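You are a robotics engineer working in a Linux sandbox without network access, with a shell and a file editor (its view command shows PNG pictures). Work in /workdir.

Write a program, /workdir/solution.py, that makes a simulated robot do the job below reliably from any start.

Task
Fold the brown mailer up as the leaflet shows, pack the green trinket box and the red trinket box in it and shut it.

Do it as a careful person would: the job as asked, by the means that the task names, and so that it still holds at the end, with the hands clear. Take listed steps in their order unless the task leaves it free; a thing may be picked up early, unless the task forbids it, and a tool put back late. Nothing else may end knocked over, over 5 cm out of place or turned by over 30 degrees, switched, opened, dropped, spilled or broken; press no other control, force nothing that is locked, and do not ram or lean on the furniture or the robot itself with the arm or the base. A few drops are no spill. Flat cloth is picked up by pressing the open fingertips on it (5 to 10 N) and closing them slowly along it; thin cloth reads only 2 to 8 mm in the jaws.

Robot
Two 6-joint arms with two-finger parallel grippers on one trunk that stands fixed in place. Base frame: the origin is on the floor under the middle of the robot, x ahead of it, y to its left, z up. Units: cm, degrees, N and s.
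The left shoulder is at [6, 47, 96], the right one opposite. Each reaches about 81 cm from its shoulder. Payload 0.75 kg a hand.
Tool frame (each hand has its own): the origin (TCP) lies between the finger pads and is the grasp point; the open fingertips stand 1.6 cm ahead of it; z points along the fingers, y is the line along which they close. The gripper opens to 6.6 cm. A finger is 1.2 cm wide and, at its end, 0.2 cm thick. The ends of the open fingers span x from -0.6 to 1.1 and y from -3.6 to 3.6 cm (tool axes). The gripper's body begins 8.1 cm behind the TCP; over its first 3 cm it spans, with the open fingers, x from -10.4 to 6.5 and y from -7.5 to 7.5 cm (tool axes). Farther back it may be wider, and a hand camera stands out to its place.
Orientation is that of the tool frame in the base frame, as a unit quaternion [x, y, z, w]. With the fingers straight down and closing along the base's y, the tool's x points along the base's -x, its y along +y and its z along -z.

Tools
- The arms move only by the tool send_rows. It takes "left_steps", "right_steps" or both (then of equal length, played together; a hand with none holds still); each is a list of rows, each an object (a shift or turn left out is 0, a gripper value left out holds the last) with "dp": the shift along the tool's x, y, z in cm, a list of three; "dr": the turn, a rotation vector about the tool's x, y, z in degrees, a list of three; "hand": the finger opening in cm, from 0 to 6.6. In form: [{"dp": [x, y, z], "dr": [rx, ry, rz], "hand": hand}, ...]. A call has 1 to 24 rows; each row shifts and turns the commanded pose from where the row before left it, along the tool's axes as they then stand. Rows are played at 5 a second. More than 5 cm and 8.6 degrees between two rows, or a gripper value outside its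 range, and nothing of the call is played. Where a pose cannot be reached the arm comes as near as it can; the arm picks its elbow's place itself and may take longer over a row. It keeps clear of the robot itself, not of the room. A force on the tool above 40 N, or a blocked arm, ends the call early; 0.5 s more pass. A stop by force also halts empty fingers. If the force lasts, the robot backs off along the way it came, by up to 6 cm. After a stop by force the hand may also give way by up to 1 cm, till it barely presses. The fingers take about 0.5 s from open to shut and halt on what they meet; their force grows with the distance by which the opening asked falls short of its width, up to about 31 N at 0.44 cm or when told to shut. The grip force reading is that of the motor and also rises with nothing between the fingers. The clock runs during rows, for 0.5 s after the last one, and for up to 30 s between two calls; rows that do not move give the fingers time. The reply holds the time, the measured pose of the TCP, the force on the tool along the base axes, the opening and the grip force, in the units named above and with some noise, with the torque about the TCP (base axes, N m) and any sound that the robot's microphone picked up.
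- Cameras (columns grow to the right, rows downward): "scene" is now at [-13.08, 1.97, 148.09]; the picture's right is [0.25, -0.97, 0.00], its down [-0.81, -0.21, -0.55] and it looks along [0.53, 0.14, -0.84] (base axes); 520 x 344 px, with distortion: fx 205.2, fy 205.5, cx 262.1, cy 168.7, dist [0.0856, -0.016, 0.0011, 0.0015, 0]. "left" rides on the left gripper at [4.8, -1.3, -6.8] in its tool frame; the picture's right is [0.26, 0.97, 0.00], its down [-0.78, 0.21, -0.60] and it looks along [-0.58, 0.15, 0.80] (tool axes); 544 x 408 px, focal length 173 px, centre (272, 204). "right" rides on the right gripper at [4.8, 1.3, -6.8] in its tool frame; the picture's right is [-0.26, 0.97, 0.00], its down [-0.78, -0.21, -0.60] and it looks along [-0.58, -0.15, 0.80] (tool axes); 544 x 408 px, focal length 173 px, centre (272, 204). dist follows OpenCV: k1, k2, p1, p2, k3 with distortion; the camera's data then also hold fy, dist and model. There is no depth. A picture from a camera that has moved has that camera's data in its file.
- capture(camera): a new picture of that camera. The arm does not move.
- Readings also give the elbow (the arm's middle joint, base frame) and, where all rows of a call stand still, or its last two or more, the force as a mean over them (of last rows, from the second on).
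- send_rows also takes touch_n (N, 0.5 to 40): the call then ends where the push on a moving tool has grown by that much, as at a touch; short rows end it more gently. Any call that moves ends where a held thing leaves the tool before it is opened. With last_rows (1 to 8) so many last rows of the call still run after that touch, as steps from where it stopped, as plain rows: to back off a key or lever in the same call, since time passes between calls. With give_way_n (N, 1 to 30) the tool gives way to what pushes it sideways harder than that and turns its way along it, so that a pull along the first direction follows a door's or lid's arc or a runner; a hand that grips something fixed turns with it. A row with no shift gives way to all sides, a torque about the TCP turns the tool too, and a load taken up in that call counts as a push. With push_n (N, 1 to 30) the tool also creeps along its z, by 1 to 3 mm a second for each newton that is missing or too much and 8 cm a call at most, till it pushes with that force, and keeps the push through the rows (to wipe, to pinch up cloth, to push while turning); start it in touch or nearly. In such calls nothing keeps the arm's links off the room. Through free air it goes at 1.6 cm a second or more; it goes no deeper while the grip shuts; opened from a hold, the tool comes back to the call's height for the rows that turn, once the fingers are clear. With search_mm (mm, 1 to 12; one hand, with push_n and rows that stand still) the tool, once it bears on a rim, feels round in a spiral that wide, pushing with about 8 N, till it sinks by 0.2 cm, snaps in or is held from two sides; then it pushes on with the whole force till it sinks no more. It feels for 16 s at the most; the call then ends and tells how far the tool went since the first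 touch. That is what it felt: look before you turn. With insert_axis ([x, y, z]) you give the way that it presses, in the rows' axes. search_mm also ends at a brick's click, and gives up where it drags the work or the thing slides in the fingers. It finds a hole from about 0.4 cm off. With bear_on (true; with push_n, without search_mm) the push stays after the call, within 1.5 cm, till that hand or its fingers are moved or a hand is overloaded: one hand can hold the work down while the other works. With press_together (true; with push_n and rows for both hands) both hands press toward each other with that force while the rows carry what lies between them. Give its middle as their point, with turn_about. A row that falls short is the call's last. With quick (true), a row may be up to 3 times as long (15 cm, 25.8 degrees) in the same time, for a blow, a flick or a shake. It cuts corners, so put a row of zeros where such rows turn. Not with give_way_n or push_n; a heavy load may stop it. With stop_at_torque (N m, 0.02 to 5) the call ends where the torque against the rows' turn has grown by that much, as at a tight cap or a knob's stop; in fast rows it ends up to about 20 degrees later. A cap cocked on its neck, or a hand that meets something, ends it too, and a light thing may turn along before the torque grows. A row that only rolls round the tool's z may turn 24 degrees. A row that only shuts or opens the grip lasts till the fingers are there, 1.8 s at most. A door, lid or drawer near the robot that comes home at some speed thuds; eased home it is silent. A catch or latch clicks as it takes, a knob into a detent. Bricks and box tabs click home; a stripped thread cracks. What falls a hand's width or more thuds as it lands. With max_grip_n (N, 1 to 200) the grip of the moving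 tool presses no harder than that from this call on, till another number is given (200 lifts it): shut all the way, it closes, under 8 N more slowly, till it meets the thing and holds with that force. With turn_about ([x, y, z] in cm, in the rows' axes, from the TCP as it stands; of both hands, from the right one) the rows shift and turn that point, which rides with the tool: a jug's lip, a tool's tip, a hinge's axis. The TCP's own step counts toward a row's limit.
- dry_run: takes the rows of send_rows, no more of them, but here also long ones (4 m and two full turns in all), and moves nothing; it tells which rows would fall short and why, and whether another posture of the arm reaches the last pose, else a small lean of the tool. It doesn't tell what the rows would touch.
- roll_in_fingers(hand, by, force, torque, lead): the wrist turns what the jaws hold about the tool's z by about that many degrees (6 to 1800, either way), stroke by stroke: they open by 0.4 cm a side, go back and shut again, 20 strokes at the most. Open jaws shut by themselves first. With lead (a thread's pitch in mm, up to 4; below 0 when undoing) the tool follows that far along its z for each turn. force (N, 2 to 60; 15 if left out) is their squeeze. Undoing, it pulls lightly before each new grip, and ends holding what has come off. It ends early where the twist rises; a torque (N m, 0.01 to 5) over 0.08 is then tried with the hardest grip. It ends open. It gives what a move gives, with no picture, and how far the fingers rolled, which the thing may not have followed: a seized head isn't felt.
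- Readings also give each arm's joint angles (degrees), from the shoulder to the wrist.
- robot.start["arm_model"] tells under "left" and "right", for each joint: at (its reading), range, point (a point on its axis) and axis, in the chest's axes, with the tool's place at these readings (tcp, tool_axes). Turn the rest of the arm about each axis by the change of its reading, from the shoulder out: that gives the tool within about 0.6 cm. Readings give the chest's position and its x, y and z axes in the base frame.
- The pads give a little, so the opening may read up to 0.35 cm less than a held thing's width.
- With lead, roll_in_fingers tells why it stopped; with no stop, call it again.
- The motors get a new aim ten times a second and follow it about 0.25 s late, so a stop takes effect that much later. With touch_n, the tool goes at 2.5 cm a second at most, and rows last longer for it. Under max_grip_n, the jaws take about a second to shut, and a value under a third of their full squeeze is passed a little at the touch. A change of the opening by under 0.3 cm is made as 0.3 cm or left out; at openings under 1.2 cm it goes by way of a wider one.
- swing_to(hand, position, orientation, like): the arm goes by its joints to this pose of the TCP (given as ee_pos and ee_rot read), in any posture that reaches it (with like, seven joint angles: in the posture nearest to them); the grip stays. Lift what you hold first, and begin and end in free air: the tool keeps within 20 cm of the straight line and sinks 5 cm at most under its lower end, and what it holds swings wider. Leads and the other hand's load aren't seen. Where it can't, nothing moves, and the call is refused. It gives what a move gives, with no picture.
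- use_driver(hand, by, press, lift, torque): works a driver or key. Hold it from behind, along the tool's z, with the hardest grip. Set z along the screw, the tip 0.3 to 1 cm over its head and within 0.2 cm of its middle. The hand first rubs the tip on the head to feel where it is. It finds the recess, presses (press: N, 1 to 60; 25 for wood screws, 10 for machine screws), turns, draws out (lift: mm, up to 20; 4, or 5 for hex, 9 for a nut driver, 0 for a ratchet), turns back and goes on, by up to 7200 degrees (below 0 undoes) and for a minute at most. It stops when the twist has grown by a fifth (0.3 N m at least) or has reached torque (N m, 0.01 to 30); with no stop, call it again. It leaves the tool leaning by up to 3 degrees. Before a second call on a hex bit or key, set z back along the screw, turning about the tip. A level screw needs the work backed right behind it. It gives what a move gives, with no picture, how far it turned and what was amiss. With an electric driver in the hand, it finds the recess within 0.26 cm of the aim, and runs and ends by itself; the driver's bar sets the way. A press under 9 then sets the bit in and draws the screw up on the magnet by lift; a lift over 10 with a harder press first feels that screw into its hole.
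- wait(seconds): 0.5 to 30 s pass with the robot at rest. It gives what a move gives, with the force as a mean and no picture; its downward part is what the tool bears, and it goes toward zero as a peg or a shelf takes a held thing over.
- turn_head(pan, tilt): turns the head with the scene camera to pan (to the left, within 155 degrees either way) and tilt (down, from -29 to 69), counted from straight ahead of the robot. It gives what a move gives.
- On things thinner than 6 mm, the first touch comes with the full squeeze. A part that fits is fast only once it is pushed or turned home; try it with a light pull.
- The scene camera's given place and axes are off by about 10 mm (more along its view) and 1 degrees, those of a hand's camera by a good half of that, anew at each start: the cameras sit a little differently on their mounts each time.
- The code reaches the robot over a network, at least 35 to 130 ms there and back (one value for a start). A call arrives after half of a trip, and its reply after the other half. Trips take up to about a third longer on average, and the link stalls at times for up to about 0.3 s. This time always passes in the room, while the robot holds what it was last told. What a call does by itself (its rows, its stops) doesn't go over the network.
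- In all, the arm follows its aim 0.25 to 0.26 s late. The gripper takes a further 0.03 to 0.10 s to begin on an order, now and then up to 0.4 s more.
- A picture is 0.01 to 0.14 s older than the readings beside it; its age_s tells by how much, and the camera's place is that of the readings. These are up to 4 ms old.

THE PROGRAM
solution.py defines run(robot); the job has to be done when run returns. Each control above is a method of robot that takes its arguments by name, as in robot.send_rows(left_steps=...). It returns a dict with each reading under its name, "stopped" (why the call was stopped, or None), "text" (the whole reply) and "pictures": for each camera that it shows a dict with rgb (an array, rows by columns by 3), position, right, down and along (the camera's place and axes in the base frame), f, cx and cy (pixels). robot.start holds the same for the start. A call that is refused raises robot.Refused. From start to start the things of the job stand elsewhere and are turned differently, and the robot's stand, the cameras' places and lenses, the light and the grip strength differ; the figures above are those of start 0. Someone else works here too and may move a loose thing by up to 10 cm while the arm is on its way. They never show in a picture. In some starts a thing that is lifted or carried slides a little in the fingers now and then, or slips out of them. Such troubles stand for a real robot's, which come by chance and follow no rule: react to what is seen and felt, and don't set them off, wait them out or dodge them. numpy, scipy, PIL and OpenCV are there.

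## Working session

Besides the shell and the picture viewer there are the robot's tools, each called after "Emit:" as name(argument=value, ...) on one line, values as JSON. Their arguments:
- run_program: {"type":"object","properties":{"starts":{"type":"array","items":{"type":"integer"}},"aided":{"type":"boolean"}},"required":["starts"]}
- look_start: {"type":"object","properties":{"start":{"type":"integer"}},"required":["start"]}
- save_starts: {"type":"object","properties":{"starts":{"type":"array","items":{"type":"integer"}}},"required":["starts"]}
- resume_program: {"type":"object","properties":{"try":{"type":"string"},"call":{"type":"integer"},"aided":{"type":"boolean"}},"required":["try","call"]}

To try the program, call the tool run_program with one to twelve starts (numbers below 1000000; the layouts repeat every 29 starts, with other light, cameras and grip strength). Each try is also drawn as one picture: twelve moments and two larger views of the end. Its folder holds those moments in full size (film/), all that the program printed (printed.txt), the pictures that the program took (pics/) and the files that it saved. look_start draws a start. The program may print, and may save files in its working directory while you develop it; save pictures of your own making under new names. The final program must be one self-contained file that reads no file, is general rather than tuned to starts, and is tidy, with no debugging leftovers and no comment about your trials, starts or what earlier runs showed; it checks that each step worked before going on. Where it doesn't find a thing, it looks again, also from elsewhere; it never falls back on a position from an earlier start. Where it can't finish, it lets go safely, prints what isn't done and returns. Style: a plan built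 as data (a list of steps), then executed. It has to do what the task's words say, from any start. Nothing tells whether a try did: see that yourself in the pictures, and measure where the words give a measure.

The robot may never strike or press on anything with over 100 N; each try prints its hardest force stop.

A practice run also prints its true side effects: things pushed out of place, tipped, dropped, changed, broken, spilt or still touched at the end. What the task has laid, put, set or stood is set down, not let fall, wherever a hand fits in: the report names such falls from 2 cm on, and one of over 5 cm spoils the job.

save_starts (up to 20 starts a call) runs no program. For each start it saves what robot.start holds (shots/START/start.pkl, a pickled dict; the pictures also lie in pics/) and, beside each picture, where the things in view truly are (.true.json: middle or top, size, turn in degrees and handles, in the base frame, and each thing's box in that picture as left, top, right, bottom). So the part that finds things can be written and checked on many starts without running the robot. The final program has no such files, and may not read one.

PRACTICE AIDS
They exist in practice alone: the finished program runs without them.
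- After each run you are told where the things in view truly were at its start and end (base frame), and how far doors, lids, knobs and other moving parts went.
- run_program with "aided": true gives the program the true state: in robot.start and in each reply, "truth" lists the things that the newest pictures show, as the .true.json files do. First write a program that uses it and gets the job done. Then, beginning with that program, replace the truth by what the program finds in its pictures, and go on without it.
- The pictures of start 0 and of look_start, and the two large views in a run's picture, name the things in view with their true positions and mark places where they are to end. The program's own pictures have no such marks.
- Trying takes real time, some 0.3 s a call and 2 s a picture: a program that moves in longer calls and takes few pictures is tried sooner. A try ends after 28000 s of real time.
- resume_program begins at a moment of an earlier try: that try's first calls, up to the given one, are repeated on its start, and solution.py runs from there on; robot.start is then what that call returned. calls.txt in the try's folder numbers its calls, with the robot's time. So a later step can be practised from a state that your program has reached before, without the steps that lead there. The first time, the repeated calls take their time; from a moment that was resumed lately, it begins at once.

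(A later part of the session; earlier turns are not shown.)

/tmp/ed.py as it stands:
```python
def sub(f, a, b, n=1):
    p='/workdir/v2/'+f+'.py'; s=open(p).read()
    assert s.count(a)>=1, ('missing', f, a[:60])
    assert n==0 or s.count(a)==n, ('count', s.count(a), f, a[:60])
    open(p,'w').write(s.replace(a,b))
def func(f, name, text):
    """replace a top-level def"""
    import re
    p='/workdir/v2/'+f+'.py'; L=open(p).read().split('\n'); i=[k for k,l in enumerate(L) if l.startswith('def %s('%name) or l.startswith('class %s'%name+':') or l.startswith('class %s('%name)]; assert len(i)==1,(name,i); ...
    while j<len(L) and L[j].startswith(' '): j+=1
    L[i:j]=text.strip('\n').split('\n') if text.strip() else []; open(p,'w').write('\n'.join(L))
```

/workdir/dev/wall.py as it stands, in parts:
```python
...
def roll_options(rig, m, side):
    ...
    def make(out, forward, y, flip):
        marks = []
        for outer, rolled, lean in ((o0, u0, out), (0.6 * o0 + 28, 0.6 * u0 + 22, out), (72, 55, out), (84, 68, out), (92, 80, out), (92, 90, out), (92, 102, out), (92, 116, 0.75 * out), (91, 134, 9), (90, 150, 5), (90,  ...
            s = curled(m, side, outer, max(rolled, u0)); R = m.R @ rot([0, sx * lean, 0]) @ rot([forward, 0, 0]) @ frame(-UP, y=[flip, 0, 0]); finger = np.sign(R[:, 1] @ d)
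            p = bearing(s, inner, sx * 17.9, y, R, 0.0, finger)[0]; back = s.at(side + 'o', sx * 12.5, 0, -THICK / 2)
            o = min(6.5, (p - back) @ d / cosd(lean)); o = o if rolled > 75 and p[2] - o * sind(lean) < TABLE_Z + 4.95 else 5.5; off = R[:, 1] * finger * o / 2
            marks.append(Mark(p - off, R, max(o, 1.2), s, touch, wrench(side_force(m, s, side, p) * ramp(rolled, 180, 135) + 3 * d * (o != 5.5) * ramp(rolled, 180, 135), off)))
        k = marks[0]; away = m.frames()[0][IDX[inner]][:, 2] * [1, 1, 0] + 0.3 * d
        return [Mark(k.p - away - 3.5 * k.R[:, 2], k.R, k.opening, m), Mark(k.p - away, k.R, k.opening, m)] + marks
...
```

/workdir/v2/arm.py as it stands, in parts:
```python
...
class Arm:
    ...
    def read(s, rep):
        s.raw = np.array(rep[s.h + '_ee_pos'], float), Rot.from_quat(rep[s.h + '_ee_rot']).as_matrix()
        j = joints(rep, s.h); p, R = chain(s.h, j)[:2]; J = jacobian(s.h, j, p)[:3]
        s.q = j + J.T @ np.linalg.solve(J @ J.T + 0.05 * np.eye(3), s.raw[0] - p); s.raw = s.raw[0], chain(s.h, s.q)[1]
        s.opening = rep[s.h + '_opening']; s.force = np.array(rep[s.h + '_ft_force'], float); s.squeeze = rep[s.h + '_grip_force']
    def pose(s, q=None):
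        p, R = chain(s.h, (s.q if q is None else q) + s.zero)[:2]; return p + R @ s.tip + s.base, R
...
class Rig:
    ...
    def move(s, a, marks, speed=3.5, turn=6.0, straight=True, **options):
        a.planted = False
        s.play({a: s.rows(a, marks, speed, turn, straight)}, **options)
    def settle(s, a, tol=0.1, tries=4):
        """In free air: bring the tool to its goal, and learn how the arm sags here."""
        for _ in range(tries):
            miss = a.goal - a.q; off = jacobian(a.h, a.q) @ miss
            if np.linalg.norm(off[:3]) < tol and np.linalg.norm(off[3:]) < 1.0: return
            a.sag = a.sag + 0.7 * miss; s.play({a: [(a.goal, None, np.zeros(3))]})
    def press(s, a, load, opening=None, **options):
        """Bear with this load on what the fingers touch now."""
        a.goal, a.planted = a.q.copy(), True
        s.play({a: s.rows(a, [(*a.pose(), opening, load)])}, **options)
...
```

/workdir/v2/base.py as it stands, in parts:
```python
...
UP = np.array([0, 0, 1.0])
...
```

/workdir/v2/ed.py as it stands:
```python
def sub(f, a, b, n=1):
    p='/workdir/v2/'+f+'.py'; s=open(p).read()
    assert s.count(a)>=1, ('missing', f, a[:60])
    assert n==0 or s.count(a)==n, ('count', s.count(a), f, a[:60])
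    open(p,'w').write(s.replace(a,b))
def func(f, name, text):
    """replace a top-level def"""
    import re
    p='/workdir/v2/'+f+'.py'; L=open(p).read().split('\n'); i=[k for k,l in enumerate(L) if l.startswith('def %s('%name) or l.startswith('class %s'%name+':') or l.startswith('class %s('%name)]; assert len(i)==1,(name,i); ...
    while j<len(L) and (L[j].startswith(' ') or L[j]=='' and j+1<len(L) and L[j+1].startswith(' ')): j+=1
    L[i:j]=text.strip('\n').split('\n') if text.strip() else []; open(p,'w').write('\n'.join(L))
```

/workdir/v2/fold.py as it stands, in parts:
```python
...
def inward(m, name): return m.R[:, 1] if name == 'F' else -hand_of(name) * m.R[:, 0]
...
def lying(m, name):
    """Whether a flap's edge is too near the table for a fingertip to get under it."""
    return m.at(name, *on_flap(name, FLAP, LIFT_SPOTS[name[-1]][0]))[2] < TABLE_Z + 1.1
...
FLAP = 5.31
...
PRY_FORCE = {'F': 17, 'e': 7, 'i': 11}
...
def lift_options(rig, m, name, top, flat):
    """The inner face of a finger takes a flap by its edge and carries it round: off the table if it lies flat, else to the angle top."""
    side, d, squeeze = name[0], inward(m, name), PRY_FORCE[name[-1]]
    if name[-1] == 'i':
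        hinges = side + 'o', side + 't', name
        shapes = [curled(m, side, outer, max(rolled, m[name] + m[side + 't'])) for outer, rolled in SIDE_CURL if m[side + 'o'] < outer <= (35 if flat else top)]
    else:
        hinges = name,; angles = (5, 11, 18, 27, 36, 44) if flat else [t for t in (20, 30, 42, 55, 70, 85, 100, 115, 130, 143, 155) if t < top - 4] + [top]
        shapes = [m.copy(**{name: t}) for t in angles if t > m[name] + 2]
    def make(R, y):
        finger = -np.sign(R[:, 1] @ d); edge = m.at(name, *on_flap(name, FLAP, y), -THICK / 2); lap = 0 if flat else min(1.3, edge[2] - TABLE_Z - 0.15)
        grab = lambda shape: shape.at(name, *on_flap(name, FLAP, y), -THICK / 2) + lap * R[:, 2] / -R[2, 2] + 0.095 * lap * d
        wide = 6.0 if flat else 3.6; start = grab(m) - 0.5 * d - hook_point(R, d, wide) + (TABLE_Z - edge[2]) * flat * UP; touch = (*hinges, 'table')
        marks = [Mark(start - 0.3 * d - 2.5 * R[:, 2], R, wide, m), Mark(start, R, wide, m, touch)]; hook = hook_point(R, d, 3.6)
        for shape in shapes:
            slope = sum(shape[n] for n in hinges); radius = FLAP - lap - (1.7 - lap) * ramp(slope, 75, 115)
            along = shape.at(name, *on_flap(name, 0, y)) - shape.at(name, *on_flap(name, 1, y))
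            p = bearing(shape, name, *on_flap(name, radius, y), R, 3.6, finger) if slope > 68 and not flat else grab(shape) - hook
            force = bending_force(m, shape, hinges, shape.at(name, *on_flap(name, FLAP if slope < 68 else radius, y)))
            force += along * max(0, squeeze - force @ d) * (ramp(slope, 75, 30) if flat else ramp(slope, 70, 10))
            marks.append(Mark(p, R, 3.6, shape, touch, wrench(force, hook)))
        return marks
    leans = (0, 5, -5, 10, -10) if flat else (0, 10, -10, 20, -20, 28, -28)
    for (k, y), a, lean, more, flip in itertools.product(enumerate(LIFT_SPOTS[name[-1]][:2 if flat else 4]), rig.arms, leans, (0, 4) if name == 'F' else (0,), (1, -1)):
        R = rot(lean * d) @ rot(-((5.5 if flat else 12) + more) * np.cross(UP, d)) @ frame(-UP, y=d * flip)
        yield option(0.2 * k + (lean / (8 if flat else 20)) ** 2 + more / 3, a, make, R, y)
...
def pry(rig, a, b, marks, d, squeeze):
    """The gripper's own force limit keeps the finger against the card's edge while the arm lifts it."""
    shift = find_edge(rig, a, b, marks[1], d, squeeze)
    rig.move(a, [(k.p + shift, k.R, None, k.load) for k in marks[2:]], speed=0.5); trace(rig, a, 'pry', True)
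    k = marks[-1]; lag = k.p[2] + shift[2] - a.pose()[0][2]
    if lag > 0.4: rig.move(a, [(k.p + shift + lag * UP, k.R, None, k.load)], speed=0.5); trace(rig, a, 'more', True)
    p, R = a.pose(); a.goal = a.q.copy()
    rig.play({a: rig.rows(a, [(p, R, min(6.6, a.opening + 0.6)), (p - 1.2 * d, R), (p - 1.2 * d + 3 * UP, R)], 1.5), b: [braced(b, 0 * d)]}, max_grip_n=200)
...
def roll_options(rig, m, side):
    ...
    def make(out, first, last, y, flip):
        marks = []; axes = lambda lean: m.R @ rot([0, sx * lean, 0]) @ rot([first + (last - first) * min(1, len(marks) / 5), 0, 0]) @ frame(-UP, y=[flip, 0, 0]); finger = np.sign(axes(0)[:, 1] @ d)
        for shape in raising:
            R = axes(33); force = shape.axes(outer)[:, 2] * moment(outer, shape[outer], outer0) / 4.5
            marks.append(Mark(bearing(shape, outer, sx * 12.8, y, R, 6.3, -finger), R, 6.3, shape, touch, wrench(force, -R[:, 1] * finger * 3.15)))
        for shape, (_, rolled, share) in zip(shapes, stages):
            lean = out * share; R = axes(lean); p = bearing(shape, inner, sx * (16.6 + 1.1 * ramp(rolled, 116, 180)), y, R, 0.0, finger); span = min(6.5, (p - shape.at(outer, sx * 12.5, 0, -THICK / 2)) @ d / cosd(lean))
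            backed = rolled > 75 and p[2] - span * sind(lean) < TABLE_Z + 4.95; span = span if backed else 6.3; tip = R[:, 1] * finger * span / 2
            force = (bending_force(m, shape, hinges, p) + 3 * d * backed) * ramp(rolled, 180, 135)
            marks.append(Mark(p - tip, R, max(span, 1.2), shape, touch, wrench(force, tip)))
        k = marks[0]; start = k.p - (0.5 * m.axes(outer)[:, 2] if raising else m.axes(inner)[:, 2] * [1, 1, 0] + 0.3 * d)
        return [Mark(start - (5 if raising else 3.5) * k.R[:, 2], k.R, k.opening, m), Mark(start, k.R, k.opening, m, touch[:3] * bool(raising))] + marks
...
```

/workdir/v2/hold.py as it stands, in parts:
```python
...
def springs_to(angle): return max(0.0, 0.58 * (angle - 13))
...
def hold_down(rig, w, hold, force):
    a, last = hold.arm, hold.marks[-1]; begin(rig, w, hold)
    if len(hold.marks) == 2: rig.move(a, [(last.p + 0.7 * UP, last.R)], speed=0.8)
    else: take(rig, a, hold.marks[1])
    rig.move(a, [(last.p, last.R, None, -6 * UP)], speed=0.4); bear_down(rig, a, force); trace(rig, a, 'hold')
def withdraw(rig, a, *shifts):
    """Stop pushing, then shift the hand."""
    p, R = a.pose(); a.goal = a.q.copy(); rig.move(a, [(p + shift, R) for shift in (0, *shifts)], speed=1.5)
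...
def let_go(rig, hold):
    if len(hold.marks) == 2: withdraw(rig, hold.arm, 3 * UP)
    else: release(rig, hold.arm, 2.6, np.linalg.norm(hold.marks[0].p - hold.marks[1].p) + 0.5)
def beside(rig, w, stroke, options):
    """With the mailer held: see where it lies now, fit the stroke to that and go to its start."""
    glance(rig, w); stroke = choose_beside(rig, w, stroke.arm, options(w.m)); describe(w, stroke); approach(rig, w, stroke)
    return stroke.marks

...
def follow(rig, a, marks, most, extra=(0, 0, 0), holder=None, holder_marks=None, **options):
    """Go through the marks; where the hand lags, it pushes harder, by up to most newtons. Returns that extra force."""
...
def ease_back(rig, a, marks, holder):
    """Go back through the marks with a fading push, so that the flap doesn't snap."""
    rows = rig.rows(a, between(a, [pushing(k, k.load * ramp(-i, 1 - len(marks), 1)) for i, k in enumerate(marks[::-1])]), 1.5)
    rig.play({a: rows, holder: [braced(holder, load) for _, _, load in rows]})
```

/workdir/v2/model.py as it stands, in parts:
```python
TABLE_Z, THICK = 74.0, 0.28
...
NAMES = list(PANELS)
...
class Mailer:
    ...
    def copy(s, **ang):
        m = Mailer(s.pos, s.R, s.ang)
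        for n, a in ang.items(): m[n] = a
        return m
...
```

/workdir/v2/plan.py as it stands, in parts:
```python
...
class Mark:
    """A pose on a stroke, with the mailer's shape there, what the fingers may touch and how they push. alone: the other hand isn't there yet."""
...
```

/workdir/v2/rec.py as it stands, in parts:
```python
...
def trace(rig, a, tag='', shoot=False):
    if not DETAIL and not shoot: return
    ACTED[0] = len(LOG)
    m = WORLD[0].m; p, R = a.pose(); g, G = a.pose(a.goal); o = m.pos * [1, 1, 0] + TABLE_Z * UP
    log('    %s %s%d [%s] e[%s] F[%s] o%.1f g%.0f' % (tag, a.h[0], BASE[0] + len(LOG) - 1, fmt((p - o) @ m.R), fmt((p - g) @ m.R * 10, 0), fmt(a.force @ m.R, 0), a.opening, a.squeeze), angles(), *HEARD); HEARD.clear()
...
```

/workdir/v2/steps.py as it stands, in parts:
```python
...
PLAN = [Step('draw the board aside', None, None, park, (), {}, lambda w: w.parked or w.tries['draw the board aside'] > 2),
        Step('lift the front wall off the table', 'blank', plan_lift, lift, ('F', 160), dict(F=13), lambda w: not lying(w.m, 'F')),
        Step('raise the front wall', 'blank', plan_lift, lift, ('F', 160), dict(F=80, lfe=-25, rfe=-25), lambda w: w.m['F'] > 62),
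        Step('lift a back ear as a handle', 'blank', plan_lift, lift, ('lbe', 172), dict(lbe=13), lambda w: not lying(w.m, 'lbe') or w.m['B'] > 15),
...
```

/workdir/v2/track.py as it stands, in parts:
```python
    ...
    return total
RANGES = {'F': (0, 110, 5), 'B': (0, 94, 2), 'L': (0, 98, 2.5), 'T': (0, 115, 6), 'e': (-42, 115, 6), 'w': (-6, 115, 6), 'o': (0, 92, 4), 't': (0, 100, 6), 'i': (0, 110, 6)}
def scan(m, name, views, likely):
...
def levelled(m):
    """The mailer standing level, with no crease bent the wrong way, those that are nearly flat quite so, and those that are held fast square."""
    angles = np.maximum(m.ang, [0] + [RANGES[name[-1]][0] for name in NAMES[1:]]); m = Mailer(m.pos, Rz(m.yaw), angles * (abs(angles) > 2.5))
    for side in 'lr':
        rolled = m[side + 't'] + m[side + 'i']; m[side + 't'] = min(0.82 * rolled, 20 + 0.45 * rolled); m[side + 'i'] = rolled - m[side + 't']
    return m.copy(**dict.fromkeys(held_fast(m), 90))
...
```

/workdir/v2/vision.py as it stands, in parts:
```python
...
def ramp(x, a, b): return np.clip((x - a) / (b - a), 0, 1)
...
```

```bash
cd /workdir
cat > /tmp/p.py <<'E'
exec(open('/workdir/v2/ed.py').read())
sub('fold',"sx * (16.6 + 1.1 * ramp(rolled, 116, 180))","sx * 17.9")
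sub('fold',"lap = 0 if flat else min(1.3, edge[2] - TABLE_Z - 0.15)","lap = 0 if flat else min(1.0 if name == 'F' else 1.3, edge[2] - TABLE_Z - 0.15)")
sub('fold',"radius = FLAP - lap - (1.7 - lap) * ramp(slope, 75, 115)","radius = FLAP - lap - (1.0 if name == 'F' else 1.7) * ramp(slope, 75, 115) + lap * ramp(slope, 75, 115)")
sub('fold',"(20, 30, 42, 55, 70, 85, 100, 115, 130, 143, 155) if t < top - 4]","(20, 30, 42, 55, 70, 85, 100, 115, 130, 143, 155) if t < top - 4]")
func('fold','lift','''
def crease_hard(rig, a, mark, d):
    """Bear down on the front wall, which its flat ears hold up, till the fingertip is as low as the mark."""
    load = 20
    for _ in range(6):
        rig.press(a, load * (0.25 * d - UP)); trace(rig, a, 'hard', True); load = min(32, load + 0.6 * (27 - np.linalg.norm(a.force)))
        if a.pose()[0][2] < mark.p[2] + 0.1: break
    a.goal = a.q.copy()
def lift(rig, w, stroke, name, top):
    a, b, d, flat = stroke.arm, stroke.hold.arm, inward(w.m, name), lying(w.m, name); hold_down(rig, w, stroke.hold, 24)
    marks = beside(rig, w, stroke, lambda m: lift_options(rig, m, name, top, flat)); start = marks[1]
    if flat: pry(rig, a, b, marks, d, PRY_FORCE[name[-1]])
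    else:
        rig.move(a, [start], speed=1.0); rig.settle(a); first = Mark(start.p + 0.55 * d, start.R, start.opening, w.m, (), marks[2].load * [1, 1, 0, 0, 0, 0])
        follow(rig, a, [first] + [k for k in marks[2:] if k.m['F'] < 150], 5, holder=b)
        if name == 'F': crease_hard(rig, a, marks[-1], d)
        ease_back(rig, a, [k for k in marks[2:] if k.m[name[0] + 'o' if name[-1] == 'i' else name] > springs_to(top) - 14], b); withdraw(rig, a, -d, -d + 5 * UP)
    let_go(rig, stroke.hold)
''')
sub('steps',"('F', 160)","('F', 162)",2)
sub('steps',"dict(F=80, lfe=-25, rfe=-25)","dict(F=85, lfe=-36, rfe=-36)")
sub('track',"'T': (0, 115, 6), 'e': (-42, 115, 6), 'w': (-6, 115, 6)","'T': (0, 125, 6), 'e': (-54, 94, 6), 'w': (-6, 94, 6)")
sub('track',"angles = np.maximum(m.ang, [0] + [RANGES[name[-1]][0] for name in NAMES[1:]])","angles = np.clip(m.ang, *np.transpose([(0, 0)] + [RANGES[name[-1]][:2] for name in NAMES[1:]]))")
sub('track',"'i': (0, 110, 6)","'i': (0, 180, 6)")
E
python3 /tmp/p.py; grep -n "RANGES" v2/*.py | cut -c1-160; grep -n '^##' runs/056_start27/out.txt | head -8
```

```text
v2/track.py:24:RANGES = {'F': (0, 110, 5), 'B': (0, 94, 2), 'L': (0, 98, 2.5), 'T': (0, 125, 6), 'e': (-54, 94, 6), 'w': (-6, 94, 6), 'o': (0, 92, 4), 't': (0, 
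v2/track.py:30:    else: shapes = [m.copy(**{name: angle}) for angle in np.arange(*RANGES[name[-1]]) if len(likely) > 1 or abs(angle - m[name]) < 30]
v2/track.py:42:    angles = np.clip(m.ang, *np.transpose([(0, 0)] + [RANGES[name[-1]][:2] for name in NAMES[1:]])); m = Mailer(m.pos, Rz(m.yaw), angles * (abs(a
19:## draw the board aside 53
29:## lift the front wall off the table 74
46:## lift the front wall off the table 101
61:## lift the front wall off the table 142
75:## lift the front wall off the table 175
89:## raise the front wall 212
108:## lift a back ear as a handle 256
122:## crease that ear 288
```

```bash
cd /workdir; ls v2; wc -c v2/*.py
```

```text
PARTS
arm.py
base.py
board.py
calib.py
ed.py
fold.py
hold.py
kin.py
lib.py
lid.py
main.py
model.py
pack.py
plan.py
rec.py
scene.py
shift.py
sight.py
steps.py
t_chain.py
t_track.py
track.py
util.py
vision.py
  8702 v2/arm.py
  1375 v2/base.py
  5203 v2/board.py
  5375 v2/calib.py
   735 v2/ed.py
 19202 v2/fold.py
  8365 v2/hold.py
  1627 v2/kin.py
   282 v2/lib.py
  6685 v2/lid.py
  2418 v2/main.py
  5198 v2/model.py
  7353 v2/pack.py
 12431 v2/plan.py
 10016 v2/rec.py
  6481 v2/scene.py
  6307 v2/shift.py
  8690 v2/sight.py
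  2921 v2/steps.py
   549 v2/t_chain.py
   909 v2/t_track.py
  6368 v2/track.py
  2215 v2/util.py
  8059 v2/vision.py
137466 total
```

```bash
cd /workdir; cat v2/main.py; cat v2/steps.py
```

```text
def recover(rig, w):
    """Stop pushing, let go of the mailer and draw the hands back from it."""
    near = [a for a in rig.arms if np.linalg.norm(cloud_of(w.m)[0] - a.pose()[0], axis=1).min() < 7 or w.room(Posture(a, a.q, a.opening)) < 1.0]
    for a in rig.arms: a.gripping, a.held = False, None
    with contextlib.suppress(Trouble):
        if near: rig.play({a: [(a.q, min(6.6, a.opening + 1.5) if a.opening > 0.1 else None, np.zeros(3))] * 3 for a in near}, max_grip_n=200)
    for a in near:
        with contextlib.suppress(Trouble): withdraw(rig, a, -6 * a.pose()[1][:, 2])
def attempt(rig, w, step, ahead, settled):
    """One go at a step, or at sliding the mailer to where the steps ahead can be done. Returns whether the step itself was tried."""
    if not settled:
        path = better_place(rig, w, ahead)
        if path:
            slide(rig, w, path); return False
    stroke = step.plan(rig, w, *step.subject) if step.plan else None
    if stroke: describe(w, stroke)
    heard = rig.clicks
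    try: step.action(rig, w, stroke, *step.subject)
    finally: w.clicks[step.subject[0] if step.subject else None] += rig.clicks - heard
    w.m = w.m.copy(**step.result)
    return True
def execute(rig, w, plan):
    while True:
        todo = [step for step in plan if not step.done(w)]
        if not todo: return
        step = todo[0]; checkpoint(rig, w); log('##', step.what, BASE[0] + len(LOG) - 1); before = w.m; settled = w.stage == step.stage; w.tries[step.what] += settled or 0.4
        if w.tries[step.what] > 9: raise Trouble('could not ' + step.what)
        try:
            if attempt(rig, w, step, [later for later in todo if later.stage == step.stage], settled): w.stage = step.stage
        except NoRoom as trouble:
            log('  NOROOM', trouble); w.stage = None; recover(rig, w)
        except Trouble as trouble:
            log('  TROUBLE', trouble); recover(rig, w)
        look(rig, w, {name: (before[name], angle) for name, angle in step.result.items()})
        if stop_here(step, w): checkpoint(rig, w); return
def run(robot):
    resumed(robot); rig, w = Rig(robot), World(Mailer([40, 10, TABLE_Z + THICK / 2], np.eye(3)))
    try:
        if not restore(rig, w): survey(rig, w); look(rig, w, {})
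        execute(rig, w, PLAN)
    except (Trouble, Lost) as trouble: log('GIVE UP', trouble)
    except Exception: log(traceback.format_exc())
    finally: save_log()

Step = collections.namedtuple('Step', 'what stage plan action subject result done')
def side_steps(side, word, stage):
    flap = side + 'o', side + 't', side + 'i'; shape = lambda *angles, **more: dict(zip(flap, angles), **more)
    return [Step('lift the %s side flap off the table' % word, stage, plan_lift, lift, (flap[2], 82), shape(5, 20, 4), lambda w: not lying(w.m, flap[2]) or rolled_in(w.m, side)),
            Step('raise the %s outer wall' % word, stage, plan_lift, lift, (flap[2], 82), shape(35, 30, 5), lambda w: w.m[flap[0]] > 27),
            Step('roll the %s inner wall over the ears' % word, stage, plan_roll, roll_side, (side,), shape(90, 90, 90, F=89, B=88), lambda w: rolled_in(w.m, side)),
            Step('press the %s wall home' % word, stage, plan_seat, seat, (side,), shape(90, 90, 90), lambda w: seated(w, side))]
def ear_step(ear, words, **more):
    return Step('fold the %s ear in' % words, 'walls', plan_ear, fold_ear, (ear,), {ear: 90, **more}, lambda w: w.m[ear] > (74 if ear[1] == 'f' else 79) or w.m[ear[0] + 'o'] > 24)
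def wing_step(wing, word):
    return Step('fold the %s lid wing' % word, 'box', plan_wing, fold_wing, (wing,), {wing: 89}, lambda w: w.m[wing] > 80 or w.m['L'] > 68)
PLAN = [Step('draw the board aside', None, None, park, (), {}, lambda w: w.parked or w.tries['draw the board aside'] > 2),
        Step('lift the front wall off the table', 'blank', plan_lift, lift, ('F', 162), dict(F=13), lambda w: not lying(w.m, 'F')),
        Step('raise the front wall', 'blank', plan_lift, lift, ('F', 162), dict(F=85, lfe=-36, rfe=-36), lambda w: w.m['F'] > 62),
        Step('lift a back ear as a handle', 'blank', plan_lift, lift, ('lbe', 172), dict(lbe=13), lambda w: not lying(w.m, 'lbe') or w.m['B'] > 15),
        Step('crease that ear', 'blank', plan_lift, lift, ('lbe', 172), dict(lbe=88), lambda w: w.m['lbe'] > 72 or w.m['B'] > 15),
        Step('raise the back wall', 'blank', plan_back, raise_back, (), dict(B=45), lambda w: w.m['B'] > 36 or w.m['rbe'] > 45),
        ear_step('rbe', 'right back', B=35), ear_step('rfe', 'right front', F=85), ear_step('lfe', 'left front', F=85),
        *side_steps('r', 'right', 'walls'), ear_step('lbe', 'left back'), *side_steps('l', 'left', 'box'),
        *[Step('pack the %s trinket box' % which, 'box', None, pack, (), {}, lambda w, n=n: len(w.packed) >= n) for n, which in ((1, 'first'), (2, 'second'))],
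        wing_step('lw', 'left'), wing_step('rw', 'right'),
        Step('fold the tuck flap', 'box', plan_tuck, fold_tuck, (), dict(T=36), lambda w: w.m['T'] > 22 or w.m['L'] > 68),
        Step('tuck the lid in', 'box', plan_lid, shut_lid, (), dict(L=90, T=89), lambda w: w.m['L'] > 68),
        Step('press the lid shut', 'box', plan_press, press_lid, (), dict(L=91, T=89), lambda w: w.m['L'] > 82),
        Step('put the board back', 'box', None, put_back, (), {}, lambda w: w.board_home and board_is_back(w))]
```

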